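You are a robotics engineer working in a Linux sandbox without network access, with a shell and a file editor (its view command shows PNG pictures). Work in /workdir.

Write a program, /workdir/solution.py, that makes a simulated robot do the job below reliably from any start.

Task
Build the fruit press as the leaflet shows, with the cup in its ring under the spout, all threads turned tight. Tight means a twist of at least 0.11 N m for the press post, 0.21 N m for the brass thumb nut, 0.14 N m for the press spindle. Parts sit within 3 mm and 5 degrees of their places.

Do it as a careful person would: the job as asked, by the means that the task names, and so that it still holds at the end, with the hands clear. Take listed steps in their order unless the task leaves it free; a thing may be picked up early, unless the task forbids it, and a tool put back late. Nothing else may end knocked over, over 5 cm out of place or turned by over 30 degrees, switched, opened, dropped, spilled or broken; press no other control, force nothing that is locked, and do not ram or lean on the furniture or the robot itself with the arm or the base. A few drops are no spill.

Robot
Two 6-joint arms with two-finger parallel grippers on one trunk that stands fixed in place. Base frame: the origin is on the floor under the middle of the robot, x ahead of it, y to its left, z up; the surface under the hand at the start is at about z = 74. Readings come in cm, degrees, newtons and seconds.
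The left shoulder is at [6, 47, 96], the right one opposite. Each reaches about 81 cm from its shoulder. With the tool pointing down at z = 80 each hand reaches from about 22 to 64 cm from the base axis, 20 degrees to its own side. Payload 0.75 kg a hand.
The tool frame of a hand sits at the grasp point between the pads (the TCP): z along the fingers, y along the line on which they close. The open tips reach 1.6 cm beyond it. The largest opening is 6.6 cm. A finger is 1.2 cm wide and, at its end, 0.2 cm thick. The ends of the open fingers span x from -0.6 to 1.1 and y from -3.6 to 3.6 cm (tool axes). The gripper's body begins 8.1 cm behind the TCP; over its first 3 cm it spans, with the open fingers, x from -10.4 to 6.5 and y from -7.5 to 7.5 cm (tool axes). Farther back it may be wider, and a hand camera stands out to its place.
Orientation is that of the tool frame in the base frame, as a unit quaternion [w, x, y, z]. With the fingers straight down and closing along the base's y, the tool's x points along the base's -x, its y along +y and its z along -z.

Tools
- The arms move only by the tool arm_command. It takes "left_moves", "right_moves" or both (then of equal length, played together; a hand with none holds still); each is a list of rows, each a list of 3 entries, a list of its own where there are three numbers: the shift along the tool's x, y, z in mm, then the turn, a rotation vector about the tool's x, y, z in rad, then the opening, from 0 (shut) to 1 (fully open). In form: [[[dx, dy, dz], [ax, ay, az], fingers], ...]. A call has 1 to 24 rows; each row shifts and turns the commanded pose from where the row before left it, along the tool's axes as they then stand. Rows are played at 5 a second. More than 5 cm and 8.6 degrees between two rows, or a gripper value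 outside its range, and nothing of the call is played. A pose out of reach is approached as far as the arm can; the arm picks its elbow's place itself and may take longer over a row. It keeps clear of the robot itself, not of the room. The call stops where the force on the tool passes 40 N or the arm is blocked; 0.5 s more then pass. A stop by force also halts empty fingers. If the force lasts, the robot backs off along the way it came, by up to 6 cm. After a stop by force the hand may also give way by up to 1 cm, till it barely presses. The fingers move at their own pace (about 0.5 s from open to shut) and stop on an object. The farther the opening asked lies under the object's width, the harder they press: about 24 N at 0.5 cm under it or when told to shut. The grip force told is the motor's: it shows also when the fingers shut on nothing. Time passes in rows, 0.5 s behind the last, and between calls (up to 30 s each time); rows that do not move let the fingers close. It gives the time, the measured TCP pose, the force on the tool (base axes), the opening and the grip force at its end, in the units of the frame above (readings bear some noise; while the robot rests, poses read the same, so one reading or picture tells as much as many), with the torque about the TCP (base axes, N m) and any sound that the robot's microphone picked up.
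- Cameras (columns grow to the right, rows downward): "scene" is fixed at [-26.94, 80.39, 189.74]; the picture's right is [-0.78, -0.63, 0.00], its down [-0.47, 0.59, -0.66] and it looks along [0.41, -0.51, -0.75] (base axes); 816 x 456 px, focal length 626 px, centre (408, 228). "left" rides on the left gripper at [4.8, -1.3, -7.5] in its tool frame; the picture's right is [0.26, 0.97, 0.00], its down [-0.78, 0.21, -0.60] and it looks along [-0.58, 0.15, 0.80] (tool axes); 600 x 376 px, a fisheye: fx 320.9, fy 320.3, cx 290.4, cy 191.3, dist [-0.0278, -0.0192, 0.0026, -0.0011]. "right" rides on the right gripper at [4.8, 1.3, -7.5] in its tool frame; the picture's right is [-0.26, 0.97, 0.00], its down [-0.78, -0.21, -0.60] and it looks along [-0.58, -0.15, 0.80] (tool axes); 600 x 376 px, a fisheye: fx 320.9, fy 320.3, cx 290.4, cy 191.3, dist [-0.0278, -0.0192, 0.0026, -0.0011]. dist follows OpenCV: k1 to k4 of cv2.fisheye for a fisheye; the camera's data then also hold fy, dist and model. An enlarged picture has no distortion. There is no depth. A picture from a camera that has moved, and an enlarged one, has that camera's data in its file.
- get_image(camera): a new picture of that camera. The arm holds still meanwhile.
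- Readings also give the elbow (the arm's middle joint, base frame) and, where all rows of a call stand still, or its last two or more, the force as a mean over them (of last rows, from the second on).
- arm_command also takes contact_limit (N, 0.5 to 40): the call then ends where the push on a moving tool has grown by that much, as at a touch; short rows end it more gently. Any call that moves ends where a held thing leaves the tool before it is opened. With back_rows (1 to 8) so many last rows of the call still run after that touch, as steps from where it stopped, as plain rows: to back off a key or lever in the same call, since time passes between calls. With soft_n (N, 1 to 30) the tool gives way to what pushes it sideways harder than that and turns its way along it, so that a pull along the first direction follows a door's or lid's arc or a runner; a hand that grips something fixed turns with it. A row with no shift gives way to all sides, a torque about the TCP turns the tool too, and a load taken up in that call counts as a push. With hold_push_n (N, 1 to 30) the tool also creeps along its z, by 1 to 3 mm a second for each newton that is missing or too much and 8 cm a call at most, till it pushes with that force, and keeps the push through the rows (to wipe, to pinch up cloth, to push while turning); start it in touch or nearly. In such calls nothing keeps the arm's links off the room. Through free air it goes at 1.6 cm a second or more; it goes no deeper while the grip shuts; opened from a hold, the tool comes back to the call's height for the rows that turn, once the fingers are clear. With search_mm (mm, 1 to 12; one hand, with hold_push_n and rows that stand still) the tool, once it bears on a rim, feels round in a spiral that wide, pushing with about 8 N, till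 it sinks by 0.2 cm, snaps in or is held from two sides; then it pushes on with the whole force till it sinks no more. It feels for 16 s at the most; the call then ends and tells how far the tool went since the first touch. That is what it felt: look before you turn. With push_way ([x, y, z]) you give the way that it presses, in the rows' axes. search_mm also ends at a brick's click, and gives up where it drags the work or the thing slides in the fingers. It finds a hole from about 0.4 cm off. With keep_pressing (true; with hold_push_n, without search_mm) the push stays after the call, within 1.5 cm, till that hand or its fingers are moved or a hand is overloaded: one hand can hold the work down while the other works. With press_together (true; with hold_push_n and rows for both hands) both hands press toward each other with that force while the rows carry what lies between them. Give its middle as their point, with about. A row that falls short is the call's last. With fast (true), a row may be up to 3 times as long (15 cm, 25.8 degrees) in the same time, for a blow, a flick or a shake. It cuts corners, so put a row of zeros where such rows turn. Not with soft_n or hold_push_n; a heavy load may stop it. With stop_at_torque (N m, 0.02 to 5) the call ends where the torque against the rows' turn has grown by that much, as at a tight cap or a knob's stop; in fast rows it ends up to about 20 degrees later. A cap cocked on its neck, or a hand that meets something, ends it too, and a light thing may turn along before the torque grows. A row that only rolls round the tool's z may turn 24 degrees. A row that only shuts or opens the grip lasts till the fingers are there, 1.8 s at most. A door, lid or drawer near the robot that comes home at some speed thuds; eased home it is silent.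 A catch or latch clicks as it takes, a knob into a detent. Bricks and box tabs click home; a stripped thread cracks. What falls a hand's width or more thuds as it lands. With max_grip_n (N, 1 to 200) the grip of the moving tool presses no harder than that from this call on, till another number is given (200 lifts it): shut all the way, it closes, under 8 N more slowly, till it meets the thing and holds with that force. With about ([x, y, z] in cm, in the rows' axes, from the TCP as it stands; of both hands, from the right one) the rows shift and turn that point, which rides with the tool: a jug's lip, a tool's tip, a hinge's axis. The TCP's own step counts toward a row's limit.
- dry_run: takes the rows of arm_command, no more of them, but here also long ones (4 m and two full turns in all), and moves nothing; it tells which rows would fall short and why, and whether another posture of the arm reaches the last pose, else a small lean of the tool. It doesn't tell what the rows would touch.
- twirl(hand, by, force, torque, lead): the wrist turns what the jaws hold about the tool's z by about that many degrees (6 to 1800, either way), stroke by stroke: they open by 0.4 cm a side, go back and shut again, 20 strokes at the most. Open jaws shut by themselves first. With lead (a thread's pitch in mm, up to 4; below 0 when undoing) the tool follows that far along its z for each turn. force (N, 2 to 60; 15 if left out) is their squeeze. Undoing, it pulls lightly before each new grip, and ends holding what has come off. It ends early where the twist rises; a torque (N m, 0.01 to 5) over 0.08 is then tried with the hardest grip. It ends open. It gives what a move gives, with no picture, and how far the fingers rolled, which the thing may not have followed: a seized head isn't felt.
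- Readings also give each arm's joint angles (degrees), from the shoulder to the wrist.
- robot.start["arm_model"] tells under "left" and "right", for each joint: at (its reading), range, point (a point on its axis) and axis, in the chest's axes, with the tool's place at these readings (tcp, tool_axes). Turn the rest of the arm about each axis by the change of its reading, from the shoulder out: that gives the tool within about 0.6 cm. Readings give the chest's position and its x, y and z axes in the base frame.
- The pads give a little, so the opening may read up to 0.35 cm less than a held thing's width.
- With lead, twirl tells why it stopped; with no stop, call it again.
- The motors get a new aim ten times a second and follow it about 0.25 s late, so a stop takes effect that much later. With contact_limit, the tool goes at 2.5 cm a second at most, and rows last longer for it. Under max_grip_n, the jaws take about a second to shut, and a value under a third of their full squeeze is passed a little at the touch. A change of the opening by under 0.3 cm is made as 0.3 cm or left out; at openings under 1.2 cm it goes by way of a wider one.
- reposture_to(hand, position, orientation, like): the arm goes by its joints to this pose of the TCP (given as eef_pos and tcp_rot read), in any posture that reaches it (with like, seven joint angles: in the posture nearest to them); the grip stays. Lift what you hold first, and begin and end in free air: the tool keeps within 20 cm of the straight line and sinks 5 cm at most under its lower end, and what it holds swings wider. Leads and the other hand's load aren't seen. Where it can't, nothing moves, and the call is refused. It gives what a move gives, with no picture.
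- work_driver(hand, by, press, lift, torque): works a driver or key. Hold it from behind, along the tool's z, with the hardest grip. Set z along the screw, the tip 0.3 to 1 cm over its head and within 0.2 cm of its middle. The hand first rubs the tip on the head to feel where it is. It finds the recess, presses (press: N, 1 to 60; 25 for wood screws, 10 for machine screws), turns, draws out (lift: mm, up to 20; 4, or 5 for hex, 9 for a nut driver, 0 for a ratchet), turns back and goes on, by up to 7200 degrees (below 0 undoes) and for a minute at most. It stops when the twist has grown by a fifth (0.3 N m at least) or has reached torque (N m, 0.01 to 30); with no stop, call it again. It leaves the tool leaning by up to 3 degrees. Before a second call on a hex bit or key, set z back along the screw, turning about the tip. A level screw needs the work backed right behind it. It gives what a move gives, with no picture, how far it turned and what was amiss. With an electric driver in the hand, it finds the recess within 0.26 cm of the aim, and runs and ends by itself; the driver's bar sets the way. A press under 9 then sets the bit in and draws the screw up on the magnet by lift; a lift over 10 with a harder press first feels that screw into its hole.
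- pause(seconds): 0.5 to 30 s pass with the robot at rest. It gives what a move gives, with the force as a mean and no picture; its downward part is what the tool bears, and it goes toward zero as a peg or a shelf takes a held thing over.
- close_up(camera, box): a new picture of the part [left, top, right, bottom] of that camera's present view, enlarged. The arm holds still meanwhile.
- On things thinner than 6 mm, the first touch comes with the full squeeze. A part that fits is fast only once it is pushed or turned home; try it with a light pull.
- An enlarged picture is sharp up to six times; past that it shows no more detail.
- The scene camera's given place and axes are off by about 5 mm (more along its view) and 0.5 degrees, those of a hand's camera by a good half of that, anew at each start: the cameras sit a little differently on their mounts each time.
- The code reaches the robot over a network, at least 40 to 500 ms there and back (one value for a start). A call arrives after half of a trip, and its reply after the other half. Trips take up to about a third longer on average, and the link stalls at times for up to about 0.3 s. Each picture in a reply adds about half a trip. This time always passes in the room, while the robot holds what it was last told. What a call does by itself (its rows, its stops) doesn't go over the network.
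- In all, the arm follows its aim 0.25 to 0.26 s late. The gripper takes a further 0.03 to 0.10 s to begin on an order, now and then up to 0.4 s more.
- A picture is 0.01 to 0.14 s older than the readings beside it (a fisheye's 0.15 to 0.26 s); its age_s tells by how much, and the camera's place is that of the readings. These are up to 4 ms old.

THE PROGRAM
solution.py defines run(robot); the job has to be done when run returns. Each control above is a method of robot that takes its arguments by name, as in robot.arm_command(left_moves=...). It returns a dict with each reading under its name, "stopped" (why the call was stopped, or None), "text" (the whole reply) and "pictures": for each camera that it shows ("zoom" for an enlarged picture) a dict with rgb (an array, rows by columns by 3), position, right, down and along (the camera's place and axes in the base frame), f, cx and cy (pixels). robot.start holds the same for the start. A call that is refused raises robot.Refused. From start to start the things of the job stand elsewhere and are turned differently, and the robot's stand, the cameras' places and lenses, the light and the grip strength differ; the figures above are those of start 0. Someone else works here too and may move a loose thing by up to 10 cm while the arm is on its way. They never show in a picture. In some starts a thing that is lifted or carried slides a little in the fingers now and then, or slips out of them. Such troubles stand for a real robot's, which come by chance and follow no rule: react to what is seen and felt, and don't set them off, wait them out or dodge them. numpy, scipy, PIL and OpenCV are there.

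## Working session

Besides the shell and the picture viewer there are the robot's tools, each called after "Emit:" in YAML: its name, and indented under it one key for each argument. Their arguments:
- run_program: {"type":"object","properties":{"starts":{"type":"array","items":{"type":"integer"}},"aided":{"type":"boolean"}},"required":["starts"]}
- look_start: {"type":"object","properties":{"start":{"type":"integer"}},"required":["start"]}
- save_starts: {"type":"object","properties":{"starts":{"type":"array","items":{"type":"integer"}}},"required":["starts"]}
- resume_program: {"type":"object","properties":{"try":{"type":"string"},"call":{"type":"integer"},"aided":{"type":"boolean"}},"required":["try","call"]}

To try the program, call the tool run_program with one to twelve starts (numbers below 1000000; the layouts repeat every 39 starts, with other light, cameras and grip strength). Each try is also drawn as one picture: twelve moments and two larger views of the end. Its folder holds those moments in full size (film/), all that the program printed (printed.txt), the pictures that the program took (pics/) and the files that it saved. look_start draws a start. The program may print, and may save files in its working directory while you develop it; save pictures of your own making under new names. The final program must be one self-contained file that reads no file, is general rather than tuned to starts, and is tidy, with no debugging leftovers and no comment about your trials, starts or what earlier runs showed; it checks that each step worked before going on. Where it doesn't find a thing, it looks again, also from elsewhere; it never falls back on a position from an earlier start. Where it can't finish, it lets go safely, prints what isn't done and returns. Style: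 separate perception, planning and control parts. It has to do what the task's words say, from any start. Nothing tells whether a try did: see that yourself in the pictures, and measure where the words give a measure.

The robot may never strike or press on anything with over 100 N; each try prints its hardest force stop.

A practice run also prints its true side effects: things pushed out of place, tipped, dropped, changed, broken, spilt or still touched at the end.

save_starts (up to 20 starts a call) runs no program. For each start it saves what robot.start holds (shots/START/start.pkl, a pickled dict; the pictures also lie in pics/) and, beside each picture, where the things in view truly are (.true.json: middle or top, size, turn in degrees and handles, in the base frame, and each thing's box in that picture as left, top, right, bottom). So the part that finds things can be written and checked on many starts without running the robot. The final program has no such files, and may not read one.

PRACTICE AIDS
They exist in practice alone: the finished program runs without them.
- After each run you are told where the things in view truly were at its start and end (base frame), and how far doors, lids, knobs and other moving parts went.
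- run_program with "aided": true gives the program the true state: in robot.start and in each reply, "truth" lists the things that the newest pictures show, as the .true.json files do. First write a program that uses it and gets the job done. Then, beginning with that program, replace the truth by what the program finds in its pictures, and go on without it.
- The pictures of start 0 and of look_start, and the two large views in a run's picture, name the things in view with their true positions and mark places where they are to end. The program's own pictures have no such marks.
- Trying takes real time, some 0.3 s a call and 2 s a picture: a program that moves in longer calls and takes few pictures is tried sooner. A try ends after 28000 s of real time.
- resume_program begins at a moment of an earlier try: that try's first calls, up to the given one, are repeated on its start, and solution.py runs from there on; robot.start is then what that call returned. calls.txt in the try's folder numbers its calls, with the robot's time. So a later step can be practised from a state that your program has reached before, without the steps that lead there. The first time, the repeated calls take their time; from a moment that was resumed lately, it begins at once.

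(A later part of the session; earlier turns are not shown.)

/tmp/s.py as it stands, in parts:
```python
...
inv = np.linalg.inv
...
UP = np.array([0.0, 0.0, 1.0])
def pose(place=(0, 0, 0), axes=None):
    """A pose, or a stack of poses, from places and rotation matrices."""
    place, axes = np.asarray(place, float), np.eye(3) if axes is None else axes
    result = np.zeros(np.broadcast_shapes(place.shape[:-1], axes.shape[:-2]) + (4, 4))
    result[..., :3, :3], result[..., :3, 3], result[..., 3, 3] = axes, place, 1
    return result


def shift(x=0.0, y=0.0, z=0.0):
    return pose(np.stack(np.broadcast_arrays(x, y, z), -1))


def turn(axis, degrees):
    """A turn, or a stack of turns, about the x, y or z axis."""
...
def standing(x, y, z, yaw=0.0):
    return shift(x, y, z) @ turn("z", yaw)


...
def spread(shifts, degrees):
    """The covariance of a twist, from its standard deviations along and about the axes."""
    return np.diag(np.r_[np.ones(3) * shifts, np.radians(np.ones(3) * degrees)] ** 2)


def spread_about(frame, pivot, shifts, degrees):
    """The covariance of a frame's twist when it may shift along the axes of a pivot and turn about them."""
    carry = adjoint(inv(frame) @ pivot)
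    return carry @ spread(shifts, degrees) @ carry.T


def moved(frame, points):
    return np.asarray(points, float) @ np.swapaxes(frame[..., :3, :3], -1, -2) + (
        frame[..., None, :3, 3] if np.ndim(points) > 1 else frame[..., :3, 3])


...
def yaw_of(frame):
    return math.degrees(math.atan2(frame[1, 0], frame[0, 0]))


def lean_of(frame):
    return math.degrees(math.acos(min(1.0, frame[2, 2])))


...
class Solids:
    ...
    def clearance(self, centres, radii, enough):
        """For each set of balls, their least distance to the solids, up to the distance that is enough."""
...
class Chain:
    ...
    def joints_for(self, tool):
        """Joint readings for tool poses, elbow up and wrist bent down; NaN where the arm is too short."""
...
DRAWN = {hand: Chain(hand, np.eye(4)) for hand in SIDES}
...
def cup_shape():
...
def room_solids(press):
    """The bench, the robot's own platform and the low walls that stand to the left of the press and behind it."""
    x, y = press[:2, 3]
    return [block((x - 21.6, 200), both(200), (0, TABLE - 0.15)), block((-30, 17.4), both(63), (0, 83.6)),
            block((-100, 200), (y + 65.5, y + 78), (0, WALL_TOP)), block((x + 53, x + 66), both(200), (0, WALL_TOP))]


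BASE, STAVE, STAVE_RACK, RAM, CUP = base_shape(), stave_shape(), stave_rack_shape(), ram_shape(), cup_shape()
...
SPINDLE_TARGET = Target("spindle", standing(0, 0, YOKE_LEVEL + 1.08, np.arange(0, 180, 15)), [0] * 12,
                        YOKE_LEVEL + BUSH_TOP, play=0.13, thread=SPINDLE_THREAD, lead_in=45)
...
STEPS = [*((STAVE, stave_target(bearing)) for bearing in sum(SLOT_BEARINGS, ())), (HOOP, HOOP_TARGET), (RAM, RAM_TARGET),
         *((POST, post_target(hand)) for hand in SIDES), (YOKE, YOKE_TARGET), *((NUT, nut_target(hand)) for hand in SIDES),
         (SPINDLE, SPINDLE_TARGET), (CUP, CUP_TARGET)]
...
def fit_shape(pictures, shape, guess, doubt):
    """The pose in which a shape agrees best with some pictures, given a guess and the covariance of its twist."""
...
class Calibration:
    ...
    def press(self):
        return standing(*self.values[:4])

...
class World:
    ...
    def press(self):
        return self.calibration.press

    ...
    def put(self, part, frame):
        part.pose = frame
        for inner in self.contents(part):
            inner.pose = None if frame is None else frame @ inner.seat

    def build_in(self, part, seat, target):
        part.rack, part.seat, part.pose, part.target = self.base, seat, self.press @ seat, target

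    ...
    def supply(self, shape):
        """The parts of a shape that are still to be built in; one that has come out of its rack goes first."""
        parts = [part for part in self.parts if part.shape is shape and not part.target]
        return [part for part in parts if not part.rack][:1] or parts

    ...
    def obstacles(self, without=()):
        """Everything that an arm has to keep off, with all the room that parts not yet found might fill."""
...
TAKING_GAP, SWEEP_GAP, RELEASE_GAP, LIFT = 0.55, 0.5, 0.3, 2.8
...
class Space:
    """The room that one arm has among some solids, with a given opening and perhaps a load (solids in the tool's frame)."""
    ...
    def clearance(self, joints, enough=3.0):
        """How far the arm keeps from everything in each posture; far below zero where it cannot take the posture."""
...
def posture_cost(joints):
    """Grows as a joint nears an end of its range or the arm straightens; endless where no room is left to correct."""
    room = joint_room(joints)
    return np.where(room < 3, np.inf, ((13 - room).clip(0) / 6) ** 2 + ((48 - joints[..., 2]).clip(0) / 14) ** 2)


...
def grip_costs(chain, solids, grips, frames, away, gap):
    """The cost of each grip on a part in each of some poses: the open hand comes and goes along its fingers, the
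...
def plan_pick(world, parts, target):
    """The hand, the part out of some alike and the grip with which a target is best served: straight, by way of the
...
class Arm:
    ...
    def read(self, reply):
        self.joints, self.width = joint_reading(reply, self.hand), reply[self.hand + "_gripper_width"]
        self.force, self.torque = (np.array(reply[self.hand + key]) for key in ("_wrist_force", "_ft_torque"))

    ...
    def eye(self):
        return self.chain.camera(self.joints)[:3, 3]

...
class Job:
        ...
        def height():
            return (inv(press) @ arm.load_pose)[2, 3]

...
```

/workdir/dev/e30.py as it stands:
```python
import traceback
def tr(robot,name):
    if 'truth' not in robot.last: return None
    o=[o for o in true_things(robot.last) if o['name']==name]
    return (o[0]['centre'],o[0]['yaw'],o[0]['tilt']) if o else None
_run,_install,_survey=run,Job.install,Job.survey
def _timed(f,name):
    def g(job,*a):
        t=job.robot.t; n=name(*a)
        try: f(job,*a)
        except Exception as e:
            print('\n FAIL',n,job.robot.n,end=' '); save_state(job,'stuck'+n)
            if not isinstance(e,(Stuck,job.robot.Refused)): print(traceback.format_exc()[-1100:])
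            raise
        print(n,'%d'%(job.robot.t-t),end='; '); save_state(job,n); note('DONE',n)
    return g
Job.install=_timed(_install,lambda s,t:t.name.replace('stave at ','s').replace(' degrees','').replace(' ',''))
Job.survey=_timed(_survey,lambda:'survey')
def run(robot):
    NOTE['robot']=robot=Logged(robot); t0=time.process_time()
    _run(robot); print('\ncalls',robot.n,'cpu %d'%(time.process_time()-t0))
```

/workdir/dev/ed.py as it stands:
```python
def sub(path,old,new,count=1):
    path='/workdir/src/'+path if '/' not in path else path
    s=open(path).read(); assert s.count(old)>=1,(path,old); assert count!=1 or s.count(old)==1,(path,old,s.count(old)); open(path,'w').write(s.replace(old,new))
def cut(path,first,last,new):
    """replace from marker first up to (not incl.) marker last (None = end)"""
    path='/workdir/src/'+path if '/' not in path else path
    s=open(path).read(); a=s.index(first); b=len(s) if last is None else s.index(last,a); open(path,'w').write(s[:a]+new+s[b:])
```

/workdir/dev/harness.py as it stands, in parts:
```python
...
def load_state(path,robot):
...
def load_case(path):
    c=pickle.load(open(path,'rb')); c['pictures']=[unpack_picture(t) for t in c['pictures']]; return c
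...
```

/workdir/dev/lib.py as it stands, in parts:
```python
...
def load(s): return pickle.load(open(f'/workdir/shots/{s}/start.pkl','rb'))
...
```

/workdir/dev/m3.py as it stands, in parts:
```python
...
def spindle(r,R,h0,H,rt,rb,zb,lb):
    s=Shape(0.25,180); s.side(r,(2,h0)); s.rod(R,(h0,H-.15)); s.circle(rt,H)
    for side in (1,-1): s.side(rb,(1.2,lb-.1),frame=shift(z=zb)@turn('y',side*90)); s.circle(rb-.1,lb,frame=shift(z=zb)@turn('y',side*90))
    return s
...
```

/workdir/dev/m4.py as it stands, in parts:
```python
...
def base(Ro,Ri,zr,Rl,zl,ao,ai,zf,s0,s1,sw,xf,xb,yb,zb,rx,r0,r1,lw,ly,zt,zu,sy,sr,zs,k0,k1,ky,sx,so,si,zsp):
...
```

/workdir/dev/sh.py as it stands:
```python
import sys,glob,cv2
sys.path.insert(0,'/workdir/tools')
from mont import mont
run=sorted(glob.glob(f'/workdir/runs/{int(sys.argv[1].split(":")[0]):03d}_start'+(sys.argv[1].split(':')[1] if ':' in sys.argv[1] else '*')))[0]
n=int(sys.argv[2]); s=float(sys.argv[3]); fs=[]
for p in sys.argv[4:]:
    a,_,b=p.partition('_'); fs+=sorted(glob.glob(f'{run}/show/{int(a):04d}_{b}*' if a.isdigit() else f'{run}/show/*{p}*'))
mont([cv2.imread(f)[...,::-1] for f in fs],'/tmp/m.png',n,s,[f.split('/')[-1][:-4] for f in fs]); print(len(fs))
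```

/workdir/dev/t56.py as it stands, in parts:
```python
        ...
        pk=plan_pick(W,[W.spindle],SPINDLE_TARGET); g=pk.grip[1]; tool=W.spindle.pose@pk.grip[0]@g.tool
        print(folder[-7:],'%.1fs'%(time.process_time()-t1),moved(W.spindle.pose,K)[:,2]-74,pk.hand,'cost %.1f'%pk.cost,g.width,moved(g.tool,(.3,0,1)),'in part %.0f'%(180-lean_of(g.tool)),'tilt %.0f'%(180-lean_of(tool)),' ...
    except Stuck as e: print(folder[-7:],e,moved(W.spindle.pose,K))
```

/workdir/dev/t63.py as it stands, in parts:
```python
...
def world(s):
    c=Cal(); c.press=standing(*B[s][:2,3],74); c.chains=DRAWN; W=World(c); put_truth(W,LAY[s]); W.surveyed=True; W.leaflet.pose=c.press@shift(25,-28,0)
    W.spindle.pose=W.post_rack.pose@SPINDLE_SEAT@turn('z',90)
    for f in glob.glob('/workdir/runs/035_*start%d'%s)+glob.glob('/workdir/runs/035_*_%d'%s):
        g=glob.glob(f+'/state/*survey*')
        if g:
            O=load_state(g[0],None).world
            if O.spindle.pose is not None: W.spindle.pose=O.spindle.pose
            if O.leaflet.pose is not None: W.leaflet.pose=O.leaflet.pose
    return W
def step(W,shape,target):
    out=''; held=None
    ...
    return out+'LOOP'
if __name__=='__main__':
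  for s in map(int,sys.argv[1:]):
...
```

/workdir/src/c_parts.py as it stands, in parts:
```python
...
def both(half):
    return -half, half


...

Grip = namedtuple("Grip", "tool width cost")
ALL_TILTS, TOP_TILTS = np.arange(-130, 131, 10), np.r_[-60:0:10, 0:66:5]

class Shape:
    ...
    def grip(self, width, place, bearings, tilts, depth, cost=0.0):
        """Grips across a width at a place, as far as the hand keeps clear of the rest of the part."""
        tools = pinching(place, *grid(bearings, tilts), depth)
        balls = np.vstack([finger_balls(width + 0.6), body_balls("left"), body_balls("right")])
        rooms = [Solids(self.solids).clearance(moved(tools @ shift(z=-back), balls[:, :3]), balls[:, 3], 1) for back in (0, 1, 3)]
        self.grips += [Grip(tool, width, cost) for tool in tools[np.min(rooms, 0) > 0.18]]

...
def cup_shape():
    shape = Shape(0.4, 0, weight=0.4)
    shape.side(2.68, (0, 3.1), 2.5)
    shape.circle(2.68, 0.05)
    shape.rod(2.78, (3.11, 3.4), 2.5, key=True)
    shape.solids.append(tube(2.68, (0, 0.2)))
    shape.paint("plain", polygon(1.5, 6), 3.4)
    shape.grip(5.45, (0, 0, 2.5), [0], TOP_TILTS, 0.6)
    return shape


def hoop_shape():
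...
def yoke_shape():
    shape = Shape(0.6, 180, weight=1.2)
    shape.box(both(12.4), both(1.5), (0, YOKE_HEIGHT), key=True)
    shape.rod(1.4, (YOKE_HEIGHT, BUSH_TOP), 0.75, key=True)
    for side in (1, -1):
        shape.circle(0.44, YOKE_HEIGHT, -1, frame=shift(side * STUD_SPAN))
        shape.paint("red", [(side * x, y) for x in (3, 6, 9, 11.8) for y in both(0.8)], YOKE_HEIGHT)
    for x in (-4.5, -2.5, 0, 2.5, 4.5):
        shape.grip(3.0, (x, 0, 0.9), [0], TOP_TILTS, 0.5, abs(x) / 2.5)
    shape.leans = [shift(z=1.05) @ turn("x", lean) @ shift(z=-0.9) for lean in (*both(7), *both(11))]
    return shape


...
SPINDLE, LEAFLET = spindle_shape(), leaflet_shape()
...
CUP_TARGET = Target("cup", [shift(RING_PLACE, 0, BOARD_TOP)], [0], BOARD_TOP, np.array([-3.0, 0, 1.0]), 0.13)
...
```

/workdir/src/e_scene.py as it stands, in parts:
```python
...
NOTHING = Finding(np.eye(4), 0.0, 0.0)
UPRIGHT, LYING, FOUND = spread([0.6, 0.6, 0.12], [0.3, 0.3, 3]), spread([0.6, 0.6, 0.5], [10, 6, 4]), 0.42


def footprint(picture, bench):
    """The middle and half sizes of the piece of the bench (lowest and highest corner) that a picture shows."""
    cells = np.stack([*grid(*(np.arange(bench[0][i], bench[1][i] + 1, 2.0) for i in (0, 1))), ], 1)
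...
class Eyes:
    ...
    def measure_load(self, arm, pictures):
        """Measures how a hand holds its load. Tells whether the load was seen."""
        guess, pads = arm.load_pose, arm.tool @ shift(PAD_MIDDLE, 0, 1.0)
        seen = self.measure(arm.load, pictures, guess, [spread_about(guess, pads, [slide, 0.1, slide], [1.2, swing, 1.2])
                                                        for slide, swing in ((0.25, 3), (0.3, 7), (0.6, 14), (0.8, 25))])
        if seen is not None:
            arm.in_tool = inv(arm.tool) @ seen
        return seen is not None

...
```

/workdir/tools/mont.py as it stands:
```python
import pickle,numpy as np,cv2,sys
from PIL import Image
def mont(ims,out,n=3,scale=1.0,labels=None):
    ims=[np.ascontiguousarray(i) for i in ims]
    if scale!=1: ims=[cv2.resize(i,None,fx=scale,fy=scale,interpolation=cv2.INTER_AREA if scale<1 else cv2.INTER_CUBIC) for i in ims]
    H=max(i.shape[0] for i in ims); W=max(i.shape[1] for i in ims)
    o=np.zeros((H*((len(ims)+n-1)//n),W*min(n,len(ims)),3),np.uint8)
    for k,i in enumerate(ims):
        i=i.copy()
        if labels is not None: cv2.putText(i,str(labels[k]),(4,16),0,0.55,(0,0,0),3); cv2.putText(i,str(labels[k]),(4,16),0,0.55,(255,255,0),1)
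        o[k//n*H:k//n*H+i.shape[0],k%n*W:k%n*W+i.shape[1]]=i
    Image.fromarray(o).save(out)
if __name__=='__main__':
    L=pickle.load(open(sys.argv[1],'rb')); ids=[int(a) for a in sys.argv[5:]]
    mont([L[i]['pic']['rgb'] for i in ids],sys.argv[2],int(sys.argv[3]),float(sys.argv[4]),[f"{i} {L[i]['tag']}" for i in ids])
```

```bash
cd /workdir; export OMP_NUM_THREADS=1 OPENBLAS_NUM_THREADS=1; cat > /tmp/t.py <<'EOF'
exec(open('/workdir/dev/t63.py').read().split("if __name__")[0])
for s in (38,24):
  for built in (0,1):
    W=world(s); ch=DRAWN['left']
    if built:
        for sh,T in STEPS[:-1]: W.build_in(W.supply(sh)[0],T.home,T)
    print(s,built)
    for g in CUP.grips[13:]:
        tools=W.cup.pose@CUP.symmetries@g.tool; q=ch.joints_for(tools); pc=np.maximum(posture_cost(q),posture_cost(ch.joints_for(shift(z=LIFT)@tools)))
        for k in np.flatnonzero(pc<4):
            out={}
            for nm,sol in [('room',room_solids(W.press))]+[(p.name,p.solids) for p in W.parts if p is not W.cup and p.pose is not None]:
                W.put(W.base,W.press)
                c=Space(ch,sol,6.55).clearance(np.array([ch.joints_for(tools[k]@shift(z=-b)) for b in (0,2,5)]),1).min()
                if c<0.6: out[nm]=round(c,2)
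            c=Space(ch,W.base.solids,6.55).clearance(np.array([ch.joints_for(tools[k]@shift(z=-b)) for b in (0,2,5)]),1).min()
            print('  tilt',round(180-lean_of(g.tool)),'yaw',k*10,'pc %.1f'%pc[k],q[k].round(0),out,'base %.2f'%c)
EOF
python /tmp/t.py 2>&1 | head -90
```

```text
38 0
  tilt 45 yaw 10 pc 2.2 [ 19.  66.  46.  18.  25. -24.] {} base -0.04
  tilt 45 yaw 20 pc 1.9 [22. 65. 47. -4. 22.  5.] {'base': np.float64(-0.53)} base -0.53
  tilt 45 yaw 30 pc 2.5 [ 24.  66.  45. -23.  26.  32.] {'base': np.float64(-1.53)} base -1.53
  tilt 50 yaw 0 pc 2.4 [ 17.  66.  48.  46.  25. -59.] {'base': np.float64(-0.32)} base -0.32
  tilt 50 yaw 10 pc 1.4 [ 19.  64.  53.  31.  16. -37.] {'base': np.float64(-0.63)} base -0.63
  tilt 50 yaw 20 pc 1.2 [22. 64. 54. -7. 13.  8.] {'base': np.float64(-0.79)} base -0.79
  tilt 50 yaw 30 pc 1.6 [ 25.  65.  52. -38.  19.  46.] {'base': np.float64(-1.42)} base -1.42
  tilt 55 yaw 0 pc 2.0 [ 16.  65.  53.  66.  21. -79.] {'base': np.float64(-1.03)} base -1.03
  tilt 55 yaw 10 pc 2.2 [ 19.  63.  57.  62.  10. -68.] {'base': np.float64(-1.13)} base -1.13
  tilt 55 yaw 30 pc 1.3 [ 25.  64.  56. -65.  14.  74.] {'base': np.float64(-1.53)} base -1.53
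  tilt 55 yaw 40 pc 2.5 [ 28.  66.  51. -65.  25.  80.] {'base': np.float64(-1.66)} base -1.66
  tilt 60 yaw 0 pc 1.9 [  16.   65.   56.   89.   21. -101.] {'base': np.float64(-1.66)} base -1.66
  tilt 60 yaw 10 pc 2.3 [  19.   63.   61.  111.   10. -117.] {'base': np.float64(-1.31)} base -1.31
  tilt 60 yaw 30 pc 1.3 [  25.   64.   60. -102.   14.  110.] {'base': np.float64(-2.12)} base -2.12
  tilt 60 yaw 40 pc 2.4 [ 28.  66.  54. -84.  24.  99.] {'base': np.float64(-1.78)} base -1.78
  tilt 65 yaw 0 pc 2.2 [  15.   66.   59.  108.   23. -121.] {'room': np.float64(0.5), 'base': np.float64(-1.63), 'stave 10': np.float64(0.06)} base -1.63
  tilt 65 yaw 10 pc 1.3 [  19.   64.   63.  138.   16. -144.] {'room': np.float64(0.5), 'base': np.float64(-1.48)} base -1.48
  tilt 65 yaw 30 pc 1.5 [  26.   64.   62. -127.   18.  135.] {'room': np.float64(0.5), 'base': np.float64(-2.26)} base -2.26
  tilt 65 yaw 40 pc 2.7 [  29.   67.   57. -101.   26.  116.] {'room': np.float64(0.5), 'base': np.float64(-2.54)} base -2.54
38 1
  tilt 45 yaw 10 pc 2.2 [ 19.  66.  46.  18.  25. -24.] {'hoop': np.float64(-1.32), 'yoke': np.float64(-1.66), 'stave 1': np.float64(-1.0), 'stave 2': np.float64(-0.25), 'stave 10': np.float64(0.19), 'post 1': np.float64(-0.4), 'nut 1': np.float64(-0.65)} base -0.04
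  tilt 45 yaw 20 pc 1.9 [22. 65. 47. -4. 22.  5.] {'base': np.float64(-0.53), 'hoop': np.float64(-1.07), 'yoke': np.float64(-4.09), 'stave 1': np.float64(-1.87), 'stave 2': np.float64(-1.62), 'post 1': np.float64(-2.95), 'nut 1': np.float64(-3.33)} base -0.53
  tilt 45 yaw 30 pc 2.5 [ 24.  66.  45. -23.  26.  32.] {'base': np.float64(-1.53), 'hoop': np.float64(-2.09), 'yoke': np.float64(-4.24), 'stave 1': np.float64(-1.84), 'stave 2': np.float64(-1.98), 'stave 3': np.float64(0.38), 'stave 10': np.float64(-0.74), 'post 1': np.float64(-2.98), 'nut 1': np.float64(-3.31)} base -1.53
  tilt 50 yaw 0 pc 2.4 [ 17.  66.  48.  46.  25. -59.] {'base': np.float64(-0.32)} base -0.32
  tilt 50 yaw 10 pc 1.4 [ 19.  64.  53.  31.  16. -37.] {'base': np.float64(-0.63), 'hoop': np.float64(-0.47), 'yoke': np.float64(-0.98), 'stave 1': np.float64(-0.98), 'stave 2': np.float64(-0.18), 'stave 10': np.float64(-0.47), 'post 1': np.float64(-0.53), 'nut 1': np.float64(0.28)} base -0.63
  tilt 50 yaw 20 pc 1.2 [22. 64. 54. -7. 13.  8.] {'base': np.float64(-0.79), 'hoop': np.float64(-0.78), 'yoke': np.float64(-2.81), 'stave 1': np.float64(-1.92), 'stave 2': np.float64(-1.47), 'stave 10': np.float64(-0.11), 'post 1': np.float64(-3.26), 'nut 1': np.float64(-1.79)} base -0.79
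  tilt 50 yaw 30 pc 1.6 [ 25.  65.  52. -38.  19.  46.] {'base': np.float64(-1.42), 'hoop': np.float64(-3.33), 'yoke': np.float64(-2.81), 'stave 1': np.float64(-1.78), 'stave 2': np.float64(-2.23), 'stave 3': np.float64(0.38), 'stave 9': np.float64(0.47), 'stave 10': np.float64(-1.18), 'post 1': np.float64(-3.24), 'nut 1': np.float64(-1.78)} base -1.42
  tilt 55 yaw 0 pc 2.0 [ 16.  65.  53.  66.  21. -79.] {'base': np.float64(-1.03), 'post 1': np.float64(-0.02)} base -1.03
  tilt 55 yaw 10 pc 2.2 [ 19.  63.  57.  62.  10. -68.] {'base': np.float64(-1.13), 'hoop': np.float64(0.5), 'yoke': np.float64(0.31), 'stave 1': np.float64(-1.03), 'stave 2': np.float64(-0.26), 'stave 10': np.float64(-0.79), 'post 1': np.float64(-0.4)} base -1.13
  tilt 55 yaw 30 pc 1.3 [ 25.  64.  56. -65.  14.  74.] {'base': np.float64(-1.53), 'hoop': np.float64(-3.23), 'ram': np.float64(0.2), 'yoke': np.float64(-1.22), 'stave 1': np.float64(-1.85), 'stave 2': np.float64(-1.94), 'stave 3': np.float64(0.35), 'stave 9': np.float64(-0.09), 'stave 10': np.float64(-1.25), 'post 1': np.float64(-3.24), 'nut 1': np.float64(0.3)} base -1.53
  tilt 55 yaw 40 pc 2.5 [ 28.  66.  51. -65.  25.  80.] {'base': np.float64(-1.66), 'hoop': np.float64(-3.88), 'ram': np.float64(-1.02), 'yoke': np.float64(-1.15), 'stave 1': np.float64(-3.25), 'stave 2': np.float64(-1.84), 'stave 3': np.float64(-1.24), 'stave 8': np.float64(0.04), 'stave 9': np.float64(-3.17), 'stave 10': np.float64(-3.79), 'post 1': np.float64(-0.38)} base -1.66
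  tilt 60 yaw 0 pc 1.9 [  16.   65.   56.   89.   21. -101.] {'base': np.float64(-1.66), 'post 1': np.float64(-0.65)} base -1.66
  tilt 60 yaw 10 pc 2.3 [  19.   63.   61.  111.   10. -117.] {'base': np.float64(-1.31), 'stave 1': np.float64(-0.96), 'stave 2': np.float64(-0.15), 'stave 10': np.float64(-0.77), 'post 1': np.float64(-0.5)} base -1.31
  tilt 60 yaw 30 pc 1.3 [  25.   64.   60. -102.   14.  110.] {'base': np.float64(-2.12), 'hoop': np.float64(-2.28), 'ram': np.float64(-0.76), 'stave 1': np.float64(-1.69), 'stave 2': np.float64(-2.0), 'stave 3': np.float64(0.37), 'stave 9': np.float64(-0.2), 'stave 10': np.float64(-1.21), 'post 1': np.float64(-3.03)} base -2.12
  tilt 60 yaw 40 pc 2.4 [ 28.  66.  54. -84.  24.  99.] {'base': np.float64(-1.78), 'hoop': np.float64(-3.52), 'ram': np.float64(-0.92), 'yoke': np.float64(0.51), 'stave 1': np.float64(-3.31), 'stave 2': np.float64(-2.17), 'stave 3': np.float64(-1.33), 'stave 8': np.float64(-0.62), 'stave 9': np.float64(-3.2), 'stave 10': np.float64(-3.79), 'post 1': np.float64(-0.48)} base -1.78
  tilt 65 yaw 0 pc 2.2 [  15.   66.   59.  108.   23. -121.] {'room': np.float64(0.5), 'base': np.float64(-1.63), 'post 1': np.float64(-1.18)} base -1.63
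  tilt 65 yaw 10 pc 1.3 [  19.   64.   63.  138.   16. -144.] {'room': np.float64(0.5), 'base': np.float64(-1.48), 'ram': np.float64(0.6), 'stave 1': np.float64(-1.0), 'stave 2': np.float64(0.08), 'stave 10': np.float64(-0.7), 'post 1': np.float64(-0.53)} base -1.48
  tilt 65 yaw 30 pc 1.5 [  26.   64.   62. -127.   18.  135.] {'room': np.float64(0.5), 'base': np.float64(-2.26), 'hoop': np.float64(-1.09), 'ram': np.float64(-1.7), 'yoke': np.float64(-0.26), 'stave 1': np.float64(-1.92), 'stave 2': np.float64(-1.99), 'stave 3': np.float64(0.35), 'stave 9': np.float64(-0.13), 'stave 10': np.float64(-1.27), 'post 1': np.float64(-3.33)} base -2.26
  tilt 65 yaw 40 pc 2.7 [  29.   67.   57. -101.   26.  116.] {'room': np.float64(0.5), 'base': np.float64(-2.54), 'hoop': np.float64(-1.82), 'ram': np.float64(-1.57), 'yoke': np.float64(-0.29), 'stave 1': np.float64(-2.8), 'stave 2': np.float64(-2.1), 'stave 3': np.float64(-1.32), 'stave 8': np.float64(-0.39), 'stave 9': np.float64(-3.31), 'stave 10': np.float64(-3.79), 'post 1': np.float64(-0.51)} base -2.54
24 0
  tilt 45 yaw 160 pc 2.5 [  9.  66.  45.  15.  25. -20.] {'stave 4': np.float64(-0.58)} base 1.00
  tilt 45 yaw 170 pc 2.3 [12. 66. 46. -6. 23.  8.] {'stave 5': np.float64(-1.48)} base 1.00
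  tilt 50 yaw 150 pc 2.6 [  6.  67.  47.  44.  24. -56.] {'stave 4': np.float64(-0.35), 'stave 5': np.float64(-0.58)} base 1.00
  tilt 50 yaw 160 pc 1.6 [  9.  65.  52.  27.  16. -32.] {'stave 4': np.float64(-0.88), 'stave 5': np.float64(-0.15)} base 1.00
  tilt 50 yaw 170 pc 1.4 [ 12.  64.  52. -12.  14.  14.] {'stave 4': np.float64(-0.02), 'stave 5': np.float64(-1.35)} base 1.00
  tilt 50 yaw 180 pc 2.0 [ 14.  65.  50. -39.  20.  48.] {'stave 5': np.float64(-0.97)} base 1.00
  tilt 55 yaw 150 pc 2.1 [  6.  66.  52.  64.  20. -76.] {'stave 3': np.float64(-0.68), 'stave 4': np.float64(-0.61), 'stave 5': np.float64(-1.67)} base 1.00
  tilt 55 yaw 160 pc 2.7 [  9.  64.  57.  57.   9. -62.] {'stave 3': np.float64(0.47), 'stave 4': np.float64(-1.67), 'stave 5': np.float64(-1.36)} base 1.00
  tilt 55 yaw 180 pc 1.6 [ 15.  65.  55. -64.  15.  73.] {'stave 4': np.float64(-0.28), 'stave 5': np.float64(-2.34)} base 1.00
  tilt 60 yaw 150 pc 2.0 [   5.   66.   56.   89.   19. -101.] {'stave rack': np.float64(0.39), 'stave 3': np.float64(-2.23), 'stave 4': np.float64(-1.3), 'stave 5': np.float64(-1.8)} base 1.00
  tilt 60 yaw 180 pc 1.6 [ 15.  65.  58. -96.  15. 105.] {'stave rack': np.float64(-0.3), 'stave 4': np.float64(-0.94), 'stave 5': np.float64(-3.62), 'stave 10': np.float64(-0.92)} base 1.00
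  tilt 65 yaw 150 pc 2.3 [   5.   66.   59.  110.   22. -121.] {'room': np.float64(0.5), 'stave rack': np.float64(-0.12), 'stave 2': np.float64(-0.85), 'stave 3': np.float64(-3.48), 'stave 4': np.float64(-1.5), 'stave 5': np.float64(-1.87), 'stave 7': np.float64(-0.65), 'stave 8': np.float64(-0.74)} base 1.00
  tilt 65 yaw 160 pc 1.4 [   8.   64.   63.  143.   14. -148.] {'room': np.float64(0.5), 'stave rack': np.float64(-0.95), 'stave 3': np.float64(-1.63), 'stave 4': np.float64(-3.57), 'stave 5': np.float64(-2.06), 'stave 8': np.float64(-1.56), 'stave 9': np.float64(-1.29)} base 1.00
  tilt 65 yaw 170 pc 2.8 [  12.   64.   63. -164.   13.  166.] {'room': np.float64(0.5), 'stave rack': np.float64(-1.38), 'stave 3': np.float64(0.11), 'stave 4': np.float64(-2.56), 'stave 5': np.float64(-2.48), 'stave 9': np.float64(-2.35), 'stave 10': np.float64(-1.02)} base 1.00
  tilt 65 yaw 180 pc 1.8 [  15.   65.   61. -121.   18.  130.] {'room': np.float64(0.5), 'stave rack': np.float64(-1.38), 'stave 3': np.float64(0.4), 'stave 4': np.float64(-1.5), 'stave 5': np.float64(-3.98), 'stave 9': np.float64(0.21), 'stave 10': np.float64(-2.72)} base 1.00
24 1
  tilt 45 yaw 160 pc 2.5 [  9.  66.  45.  15.  25. -20.] {} base 1.00
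  tilt 45 yaw 170 pc 2.3 [12. 66. 46. -6. 23.  8.] {} base 1.00
  tilt 50 yaw 150 pc 2.6 [  6.  67.  47.  44.  24. -56.] {} base 1.00
  tilt 50 yaw 160 pc 1.6 [  9.  65.  52.  27.  16. -32.] {} base 1.00
  tilt 50 yaw 170 pc 1.4 [ 12.  64.  52. -12.  14.  14.] {} base 1.00
  tilt 50 yaw 180 pc 2.0 [ 14.  65.  50. -39.  20.  48.] {} base 1.00
  tilt 55 yaw 150 pc 2.1 [  6.  66.  52.  64.  20. -76.] {} base 1.00
  tilt 55 yaw 160 pc 2.7 [  9.  64.  57.  57.   9. -62.] {} base 1.00
  tilt 55 yaw 180 pc 1.6 [ 15.  65.  55. -64.  15.  73.] {} base 1.00
  tilt 60 yaw 150 pc 2.0 [   5.   66.   56.   89.   19. -101.] {'stave rack': np.float64(0.39)} base 1.00
  tilt 60 yaw 180 pc 1.6 [ 15.  65.  58. -96.  15. 105.] {'stave rack': np.float64(-0.3)} base 1.00
  tilt 65 yaw 150 pc 2.3 [   5.   66.   59.  110.   22. -121.] {'room': np.float64(0.5), 'stave rack': np.float64(-0.12)} base 1.00
  tilt 65 yaw 160 pc 1.4 [   8.   64.   63.  143.   14. -148.] {'room': np.float64(0.5), 'stave rack': np.float64(-0.95)} base 1.00
  tilt 65 yaw 170 pc 2.8 [  12.   64.   63. -164.   13.  166.] {'room': np.float64(0.5), 'stave rack': np.float64(-1.38)} base 1.00
  tilt 65 yaw 180 pc 1.8 [  15.   65.   61. -121.   18.  130.] {'room': np.float64(0.5), 'stave rack': np.float64(-1.38)} base 1.00
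```

```bash
cd /workdir; export OMP_NUM_THREADS=1 OPENBLAS_NUM_THREADS=1; python - <<'EOF'
exec(open('dev/ed.py').read())
sub('c_parts.py',"""    shape.grip(5.45, (0, 0, 2.5), [0], TOP_TILTS, 0.6)
""","""    shape.grip(5.45, (0, 0, 2.5), [0], TOP_TILTS, 0.6)
    for y in both(2.55):
        shape.grip(0.45, (0, y, 2.9), [0], TOP_TILTS, 0.5, 2.5)
""")
EOF
cat > dev/t64.py <<'EOF'
exec(open('/workdir/dev/t63.py').read().split("if __name__")[0])
out={}
for folder in sorted(glob.glob('/workdir/runs/035_*')):
    g=glob.glob(folder+'/cases/*close*')
    if not g: continue
    c=load_case(g[0]); G=G0=c['guess']
    for sh,dg in ((.7,7),(.3,4)): G=fit_shape(c['pictures'][1:3],SPINDLE,G,spread_about(G,pose(moved(G,SPINDLE.middle)),sh,dg)).pose
    s=int(folder.split('start')[1]); W=world(s); out[s]=W.press@inv(c['press'])@G
    K=[(0,0,0),(0,0,8),(4,0,8),(-4,0,8)]
    print(s,moved(G0,K)[:,2]-74,moved(G,K)[:,2]-74,moved(inv(c['press'])@G,SPINDLE.middle))
pickle.dump(out,open('dev/spindles.pkl','wb'))
EOF
python dev/t64.py; python - <<'EOF'
s=open('/workdir/dev/t63.py').read()
s=s.replace("    return W\ndef step","    if os.path.exists('dev/spindles.pkl'): W.spindle.pose=pickle.load(open('dev/spindles.pkl','rb')).get(s,W.spindle.pose)\n    return W\ndef step")
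open('/workdir/dev/t63.py','w').write(s)
EOF
python dev/t63.py 0 1 4 7 8 14 29 38 24; python - <<'EOF'
exec(open('/workdir/dev/lib.py').read())
print([(g.width,round(180-lean_of(g.tool))) for g in CUP.grips[20:]])
EOF
```

```text
0 [0.96 0.63 0.84 0.42] [2.11 1.46 1.49 1.44] [ 12.97 -10.92   1.74]
1 [-0.26  0.65  0.88  0.41] [0.11 1.25 2.05 0.45] [-19.71 -13.48   0.76]
14 [-0.23  0.65 -0.04  1.34] [0.61 1.32 0.55 2.09] [  1.17 -20.08   1.02]
2 [0.27 0.86 0.04 1.67] [0.54 1.24 0.38 2.1 ] [  9.34 -44.16   0.94]
25 [1.51 1.1  0.38 1.81] [0.58 1.34 0.6  2.08] [-18.95  -0.6    1.01]
29 [-0.58  0.55  1.42 -0.33] [-0.1   1.45  2.23  0.67] [-21.32  -6.24   0.79]
34 [0.2  0.76 0.66 0.86] [0.69 1.34 0.57 2.12] [  5.95 -47.85   1.07]
4 [ 0.99  0.49 -0.34  1.32] [2.57 1.43 0.62 2.25] [  7.41 -13.65   1.92]
7 [1.23 1.24 1.15 1.32] [2.1  1.46 1.53 1.4 ] [-16.28  -0.42   1.73]
8 [0.06 0.68 1.31 0.04] [0.35 1.29 2.01 0.57] [ -1.48 -53.16   0.89]
0 [41. 10.] 8s/4 spindle:r5>H=1 crank:l5
1 [47.  5.] 4s/1 crank:l25
4 [41.  1.] 5s/1 crank:r25
7 [40.  1.] 5s/1 crank:l20
8 [50.  4.] 3s/1 crank:l35
14 [55.  6.] 7s/3 hoop:r4>H=2 yoke:r5>H=3 left nut:r9>R[-19. -15.]l0=0 right nut:span85 spindle:NOGRIP crank:l40
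29 [44.  9.] 4s/1 crank:l15
38 [57. 14.] 6s/2 hoop:r5>H=2 yoke:l4 right nut:span45 spindle:r6>H=3 crank:l30 cup:NOGRIP
24 [54. 11.] 10s/3 hoop:r4>H=2 yoke:r5>H=3 left nut:r9>R[-19. -15.]l0=0 right nut:span50 spindle:r6>H=3 crank:l30
[(0.45, 20), (0.45, 10), (0.45, 0), (0.45, 5), (0.45, 10), (0.45, 15), (0.45, 20), (0.45, 25), (0.45, 20), (0.45, 10), (0.45, 0), (0.45, 5), (0.45, 10), (0.45, 15), (0.45, 20), (0.45, 25)]
```

```bash
cd /workdir; export OMP_NUM_THREADS=1 OPENBLAS_NUM_THREADS=1; cat > /tmp/t.py <<'EOF'
exec(open('/workdir/dev/t63.py').read().split("if __name__")[0])
W=world(14); print(W.post_rack.pose[:2,3],W.spindle.pose.round(2))
print('bare',plan_pick(W,[W.spindle],SPINDLE_TARGET)[:2])
for sh,T in STEPS[:-2]: W.build_in(W.supply(sh)[0],T.home,T)
print('built',plan_pick(W,[W.spindle],SPINDLE_TARGET)[:2])
for nm,sol in (('none',[]),('room',room_solids(W.press)),('base',W.base.solids),('rack',W.post_rack.solids),('room+base',room_solids(W.press)+W.base.solids)):
    c=grip_costs(DRAWN['right'],sol,SPINDLE.grips,W.spindle.pose@SPINDLE.symmetries,LIFT*UP,TAKING_GAP); print(nm,np.isfinite(c).sum(),c.min())
for h,d,w,y in ((2.9,.5,.45,2.55),(3.05,.3,.5,2.55),(3.1,.3,.7,2.5),(3.0,.3,.8,2.45),(2.9,.3,.8,2.45)):
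    S=cup_shape(); S.grips=[]; S.grip(w,(0,y,h),[0],TOP_TILTS,d); print(h,d,w,[round(180-lean_of(g.tool)) for g in S.grips])
EOF
python /tmp/t.py; python dev/sh.py 035:14 2 0.8 $(ls runs/035_start14/show | tail -2 | cut -c1-4 | tr '\n' ' ') 2>&1 | tail -1; ls runs/035_start14 runs/035_start14/pics | tail -12
```

```text
[ 51.33 -24.39] [[ -0.91  -0.21   0.36  54.35]
 [  0.37  -0.01   0.93 -18.51]
 [ -0.19   0.98   0.09  74.6 ]
 [  0.     0.     0.     1.  ]]
bare (np.float64(inf), 'left')
built (np.float64(inf), 'left')
none 132 0.737811759785139
room 49 0.8562075726808275
base 119 0.737811759785139
rack 0 inf
room+base 49 0.8562075726808275
2.9 0.5 0.45 [20, 10, 0, 5, 10, 15, 20, 25]
3.05 0.3 0.5 [30, 20, 10, 0, 5, 10, 15, 20, 25, 30, 35]
3.1 0.3 0.7 [30, 20, 10, 0, 5, 10, 15, 20, 25, 30, 35, 40]
3.0 0.3 0.8 [30, 20, 10, 0, 5, 10, 15, 20, 25, 30, 35, 40]
2.9 0.3 0.8 [30, 20, 10, 0, 5, 10, 15, 20, 25, 30, 35]
2
088_zoom.json
088_zoom.png
091_zoom.json
091_zoom.png
094_zoom.json
094_zoom.png
096_zoom.json
096_zoom.png
098_zoom.json
098_zoom.png
103_zoom.json
103_zoom.png
```

```bash
cd /workdir; export OMP_NUM_THREADS=1 OPENBLAS_NUM_THREADS=1; cat > /tmp/t.py <<'EOF'
exec(open('/workdir/dev/t63.py').read().split("if __name__")[0])
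for f in sorted(glob.glob('runs/035_*')):
    s=int(f.split('start')[1]); O=load_state(glob.glob(f+'/state/*survey*')[0],None).world; W=world(s)
    print(s,O.post_rack.pose[:2,3],round(yaw_of(O.post_rack.pose)),W.post_rack.pose[:2,3],round(yaw_of(W.post_rack.pose)),O.press[:2,3],W.press[:2,3])
EOF
python /tmp/t.py; python - <<'EOF'
import cv2,numpy as np
a=[cv2.resize(cv2.imread('/workdir/runs/035_start14/pics/%s_zoom.png'%k),(600,600)) for k in ('094','098')]
cv2.imwrite('/tmp/m.png',np.hstack(a))
EOF
```

```text
0 [ 33.79 -23.56] 91 [ 33.78 -23.3 ] -89 [40.98  9.85] [40.83 10.38]
1 [ 36.88 -25.41] 90 [ 37.12 -25.1 ] -91 [45.78  4.77] [47.13  5.31]
14 [ 51.38 -24.94] 88 [ 51.33 -24.39] -92 [56.23  4.47] [54.81  5.85]
2 [ 37.89 -26.7 ] 89 [ 38.02 -26.6 ] -91 [45.94  4.95] [45.98  3.5 ]
25 [ 38.99 -20.19] 91 [ 38.98 -20.4 ] -89 [46.02 10.23] [45.42 10.42]
29 [ 38.62 -18.34] 95 [ 38.92 -18.16] -85 [45.66  9.73] [44.22  8.86]
34 [ 33.17 -16.76] 89 [ 33.22 -16.5 ] -91 [41.23 14.62] [40.13 15.07]Traceback (most recent call last):
  File "/tmp/t.py", line 3, in <module>
    s=int(f.split('start')[1]); O=load_state(glob.glob(f+'/state/*survey*')[0],None).world; W=world(s)
                                             ~~~~~~~~~~~~~~~~~~~~~~~~~~~~~~^^^
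IndexError: list index out of range
```

View /tmp/m.png

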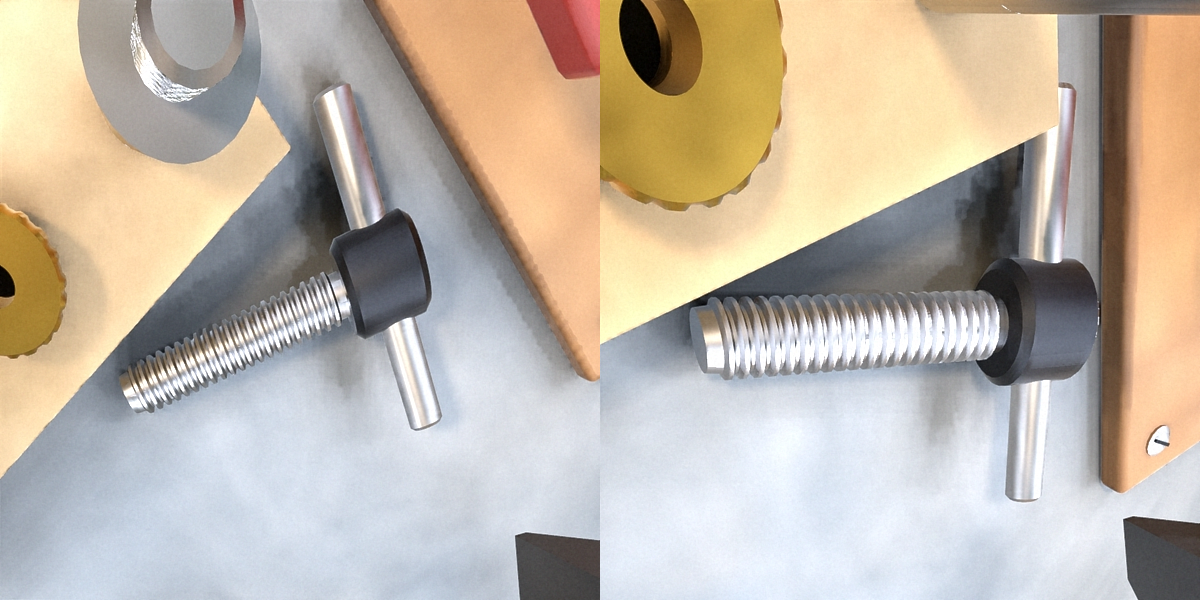

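```bash
cd /workdir; export OMP_NUM_THREADS=1 OPENBLAS_NUM_THREADS=1; cat > dev/t64.py <<'EOF'
exec(open('/workdir/dev/t63.py').read().split("if __name__")[0])
for folder in sorted(glob.glob('/workdir/runs/035_*')):
    g=glob.glob(folder+'/cases/*close*')
    if not g: continue
    c=load_case(g[0]); G=G0=c['guess']
    for sh,dg in ((.7,7),(.3,4)): G=fit_shape(c['pictures'][1:3],SPINDLE,G,spread_about(G,pose(moved(G,SPINDLE.middle)),sh,dg)).pose
    s=int(folder.split('start')[1]); W=world(s); O=load_state(glob.glob(folder+'/state/*survey*')[0],None).world
    W.calibration.press=O.press; W.put(W.post_rack,O.post_rack.pose); W.spindle.pose=G
    for sh,T in STEPS[:-2]: W.build_in(W.supply(sh)[0],T.home,T)
    pk=plan_pick(W,[W.spindle],SPINDLE_TARGET); g=pk.grip
    print(s,g.width,moved(g.tool,(.3,0,1)),'in part %.0f'%(180-lean_of(g.tool)),'tilt %.0f'%(180-lean_of(G@pk.variant@g.tool)),step(W,*STEPS[-2]))
EOF
python dev/t64.py; cat > /tmp/t.py <<'EOF'
exec(open('/workdir/dev/t63.py').read().split("if __name__")[0])
for f in sorted(glob.glob('runs/*_start38')): print(f,glob.glob(f+'/state/*')[:2])
print([(o['name'],o['centre'],o['yaw']) for o in LAY[38] if o['name'] not in('oak stave',)])
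EOF
python /tmp/t.py
```

```text
0 1.4 [-0.06  0.11  5.33] in part 120 tilt 38 r5>H=1
1 1.4 [0.04 0.14 5.43] in part 80 tilt 4 r3
14 1.4 [-0.04  0.14  5.37] in part 100 tilt 16 r6>H=2
2 1.4 [-0.04  0.14  5.43] in part 80 tilt 6 r2
25 1.4 [-0.04  0.14  5.45] in part 70 tilt 15 l2
29 1.4 [0.04 0.14 5.45] in part 70 tilt 9 l2
34 1.4 [-0.04  0.14  5.45] in part 70 tilt 16 r2
4 1.4 [0.04 0.14 5.45] in part 70 tilt 39 r2
7 1.4 [ 0.04 -0.14  5.4 ] in part 90 tilt 17 l3
8 1.4 [-0.04 -0.14  5.43] in part 80 tilt 6 r2
runs/034_start38 ['runs/034_start38/state/62_survey.pkl']
[('basket hoop', [65.1, -12.9, 74.8], -24.0), ('pressing ram', [42.8, 36.3, 79.6], 170.0), ('press yoke', [39.2, -15.0, 75.0], 92.0), ('enamel juice cup', [73.0, 20.5, 75.7], -40.0), ('press post', [47.7, -4.2, 83.7], -91.0), ('brass thumb nut', [47.7, -9.1, 77.5], -91.0)]
```

```bash
cd /workdir; export OMP_NUM_THREADS=1 OPENBLAS_NUM_THREADS=1; python - <<'EOF'
exec(open('dev/ed.py').read())
sub('c_parts.py',"""    for y in both(2.55):
        shape.grip(0.45, (0, y, 2.9), [0], TOP_TILTS, 0.5, 2.5)
""","")
EOF
cat > /tmp/t.py <<'EOF'
exec(open('/workdir/dev/t63.py').read().split("if __name__")[0])
J=load_state('runs/034_start38/state/62_survey.pkl',None); O=J.world; print(O.press[:2,3],O.cup.pose[:3,3]); ch=J.calibration.chains['left']
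for built in (0,1):
    W=world(38); W.calibration.press=O.press; W.cup.pose=O.cup.pose
    if built:
        for sh,T in STEPS[:-1]: W.build_in(W.supply(sh)[0],T.home,T)
    for h,d in ((2.5,.6),(2.8,.4)):
      S=cup_shape(); S.grips=[]; S.grip(5.45,(0,0,h),[0],np.arange(30,66,2.5),d)
      for lean in (0,-5,-10,-15,5,10):
        V=turn('z',np.arange(-30,50,2.5))@shift(z=h)@turn('x',lean)@shift(z=-h)
        c=grip_costs(ch,W.obstacles([W.cup]),S.grips,pose(W.cup.pose[:3,3])@V@np.eye(4),LIFT*UP,TAKING_GAP)
        V2=turn('z',np.arange(-60,20,2.5))@shift(z=h)@turn('x',lean)@shift(z=-h)
        c=grip_costs(ch,W.obstacles([W.cup]),S.grips,pose(W.cup.pose[:3,3])@V2,LIFT*UP,TAKING_GAP)
        i,j=np.unravel_index(c.argmin(),c.shape); print(built,h,lean,np.isfinite(c).sum(),'%.1f'%c.min(),'tilt',round(180-lean_of(S.grips[i].tool)),'yaw',-60+2.5*j)
EOF
python /tmp/t.py
```

```text
Traceback (most recent call last):
  File "/tmp/t.py", line 2, in <module>
    J=load_state('runs/034_start38/state/62_survey.pkl',None); O=J.world; print(O.press[:2,3],O.cup.pose[:3,3]); ch=J.calibration.chains['left']
                                                                                              ~~~~~~~~~~^^^^^^
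TypeError: 'NoneType' object is not subscriptable
```

```bash
cd /workdir; export OMP_NUM_THREADS=1 OPENBLAS_NUM_THREADS=1; sed -i 's/print(O.press\[:2,3\],O.cup.pose\[:3,3\]); //; s/; W.cup.pose=O.cup.pose//' /tmp/t.py; sed -i 's/^for built in (0,1):/print(O.press[:2,3])\nfor built in (0,1):/' /tmp/t.py; python /tmp/t.py; cat runs/034_start38/printed.txt | tail -5; grep -i search runs/034_start38/notes.txt
```

```text
[56.33 14.97]
0 2.5 0 4 3.6 tilt 45 yaw -35.0
0 2.5 -5 15 2.8 tilt 48 yaw -32.5
0 2.5 -10 22 2.5 tilt 45 yaw -22.5
0 2.5 -15 28 2.0 tilt 48 yaw -20.0
0 2.5 5 0 inf tilt 30 yaw -60.0
0 2.5 10 0 inf tilt 30 yaw -60.0
0 2.8 0 18 2.5 tilt 48 yaw -37.5
0 2.8 -5 27 2.2 tilt 50 yaw -35.0
0 2.8 -10 34 1.9 tilt 48 yaw -25.0
0 2.8 -15 41 1.6 tilt 50 yaw -22.5
0 2.8 5 6 3.4 tilt 42 yaw -40.0
0 2.8 10 0 inf tilt 30 yaw -60.0
1 2.5 0 0 inf tilt 30 yaw -60.0
1 2.5 -5 1 3.9 tilt 50 yaw -37.5
1 2.5 -10 4 2.9 tilt 52 yaw -32.5
1 2.5 -15 12 2.6 tilt 55 yaw -30.0
1 2.5 5 0 inf tilt 30 yaw -60.0
1 2.5 10 0 inf tilt 30 yaw -60.0
1 2.8 0 4 3.6 tilt 48 yaw -42.5
1 2.8 -5 6 2.9 tilt 52 yaw -37.5
1 2.8 -10 12 2.4 tilt 55 yaw -32.5
1 2.8 -15 22 2.0 tilt 55 yaw -30.0
1 2.8 5 0 inf tilt 30 yaw -60.0
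1 2.8 10 0 inf tilt 30 yaw -60.0
press [56.33 14.97 74.   -0.21] n 10 cpu 4 real 127
```

```bash
cd /workdir; export OMP_NUM_THREADS=1 OPENBLAS_NUM_THREADS=1; python - <<'EOF'
exec(open('dev/ed.py').read())
sub('c_parts.py',"""    shape.grip(5.45, (0, 0, 2.5), [0], TOP_TILTS, 0.6)
""","""    shape.grip(5.45, (0, 0, 2.5), [0], TOP_TILTS, 0.6)
    shape.grip(5.45, (0, 0, 2.75), [0], np.arange(40, 61, 3), 0.45, 0.7)
    shape.leans = leaning(2.6, 2.6)
""")
sub('c_parts.py',"""    shape.leans = [shift(z=1.05) @ turn("x", lean) @ shift(z=-0.9) for lean in (*both(7), *both(11))]
""","""    shape.leans = leaning(0.9, 1.05)
""")
sub('c_parts.py','''Grip = namedtuple("Grip", "tool width cost")
''','''def leaning(height, raised):
    """The ways in which fingers that come a little from one side tip a part as they shut on it at some height."""
    return [shift(z=raised) @ turn("x", lean) @ shift(z=-height) for lean in (*both(7), *both(11))]


Grip = namedtuple("Grip", "tool width cost")
''')
sub('e_scene.py',"""[spread_about(guess, pads, [slide, 0.1, slide], [1.2, swing, 1.2])
                                                        for slide, swing in ((0.25, 3), (0.3, 7), (0.6, 14), (0.8, 25))])""","""[spread_about(guess, pads, [slide, 0.1, slide], [lean, swing, 1.2])
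                                                        for slide, lean, swing in LOAD_DOUBTS])""")
sub('e_scene.py',"""spread([0.6, 0.6, 0.5], [10, 6, 4]), 0.42
""","""spread([0.6, 0.6, 0.5], [10, 6, 4]), 0.42

# How far a load may be from where the fingers took it, ever wider: its slide, its lean toward a pad and its swing.
LOAD_DOUBTS = (0.25, 1.2, 3), (0.3, 1.2, 7), (0.6, 3, 14), (0.8, 5, 25)
""")
EOF
cat > /tmp/t.py <<'EOF'
exec(open('/workdir/dev/t63.py').read().split("if __name__")[0])
J=load_state('runs/034_start38/state/62_survey.pkl',None); O=J.world
rng=np.random.default_rng(0)
for k in range(8):
    W=world(38); W.calibration.press=O.press; W.calibration.chains=J.calibration.chains if k%2 else DRAWN; W.cup.pose=W.cup.pose@standing(*rng.normal(0,.3,2),0,rng.random()*10)
    for sh,T in STEPS[:-1]: W.build_in(W.supply(sh)[0],T.home,T)
    t=time.time(); pk=plan_pick(W,[W.cup],CUP_TARGET); print(pk.cost,pk.hand,lean_of(pk.variant),180-lean_of(pk.grip.tool),time.time()-t)
EOF
python /tmp/t.py; rm dev/spindles.pkl; dev/use.sh dev/e30.py
```

```text
6.1192927754515605 left 7.000000000000025 52.0 0.11945843696594238
6.619890577351685 left 10.999999999999993 54.999999999999986 0.10936164855957031
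6.0229329086568075 left 7.000000000000025 52.0 0.10622262954711914
4.7511485894603265 left 7.000000000000025 50.0 0.11380982398986816
3.635356593498315 left 10.999999999999993 50.0 0.11360549926757812
4.331994479016743 left 10.999999999999993 50.0 0.11412501335144043
4.929664440058458 left 10.999999999999993 50.0 0.10503077507019043
5.664245760773786 left 10.999999999999993 54.999999999999986 0.10619592666625977
```

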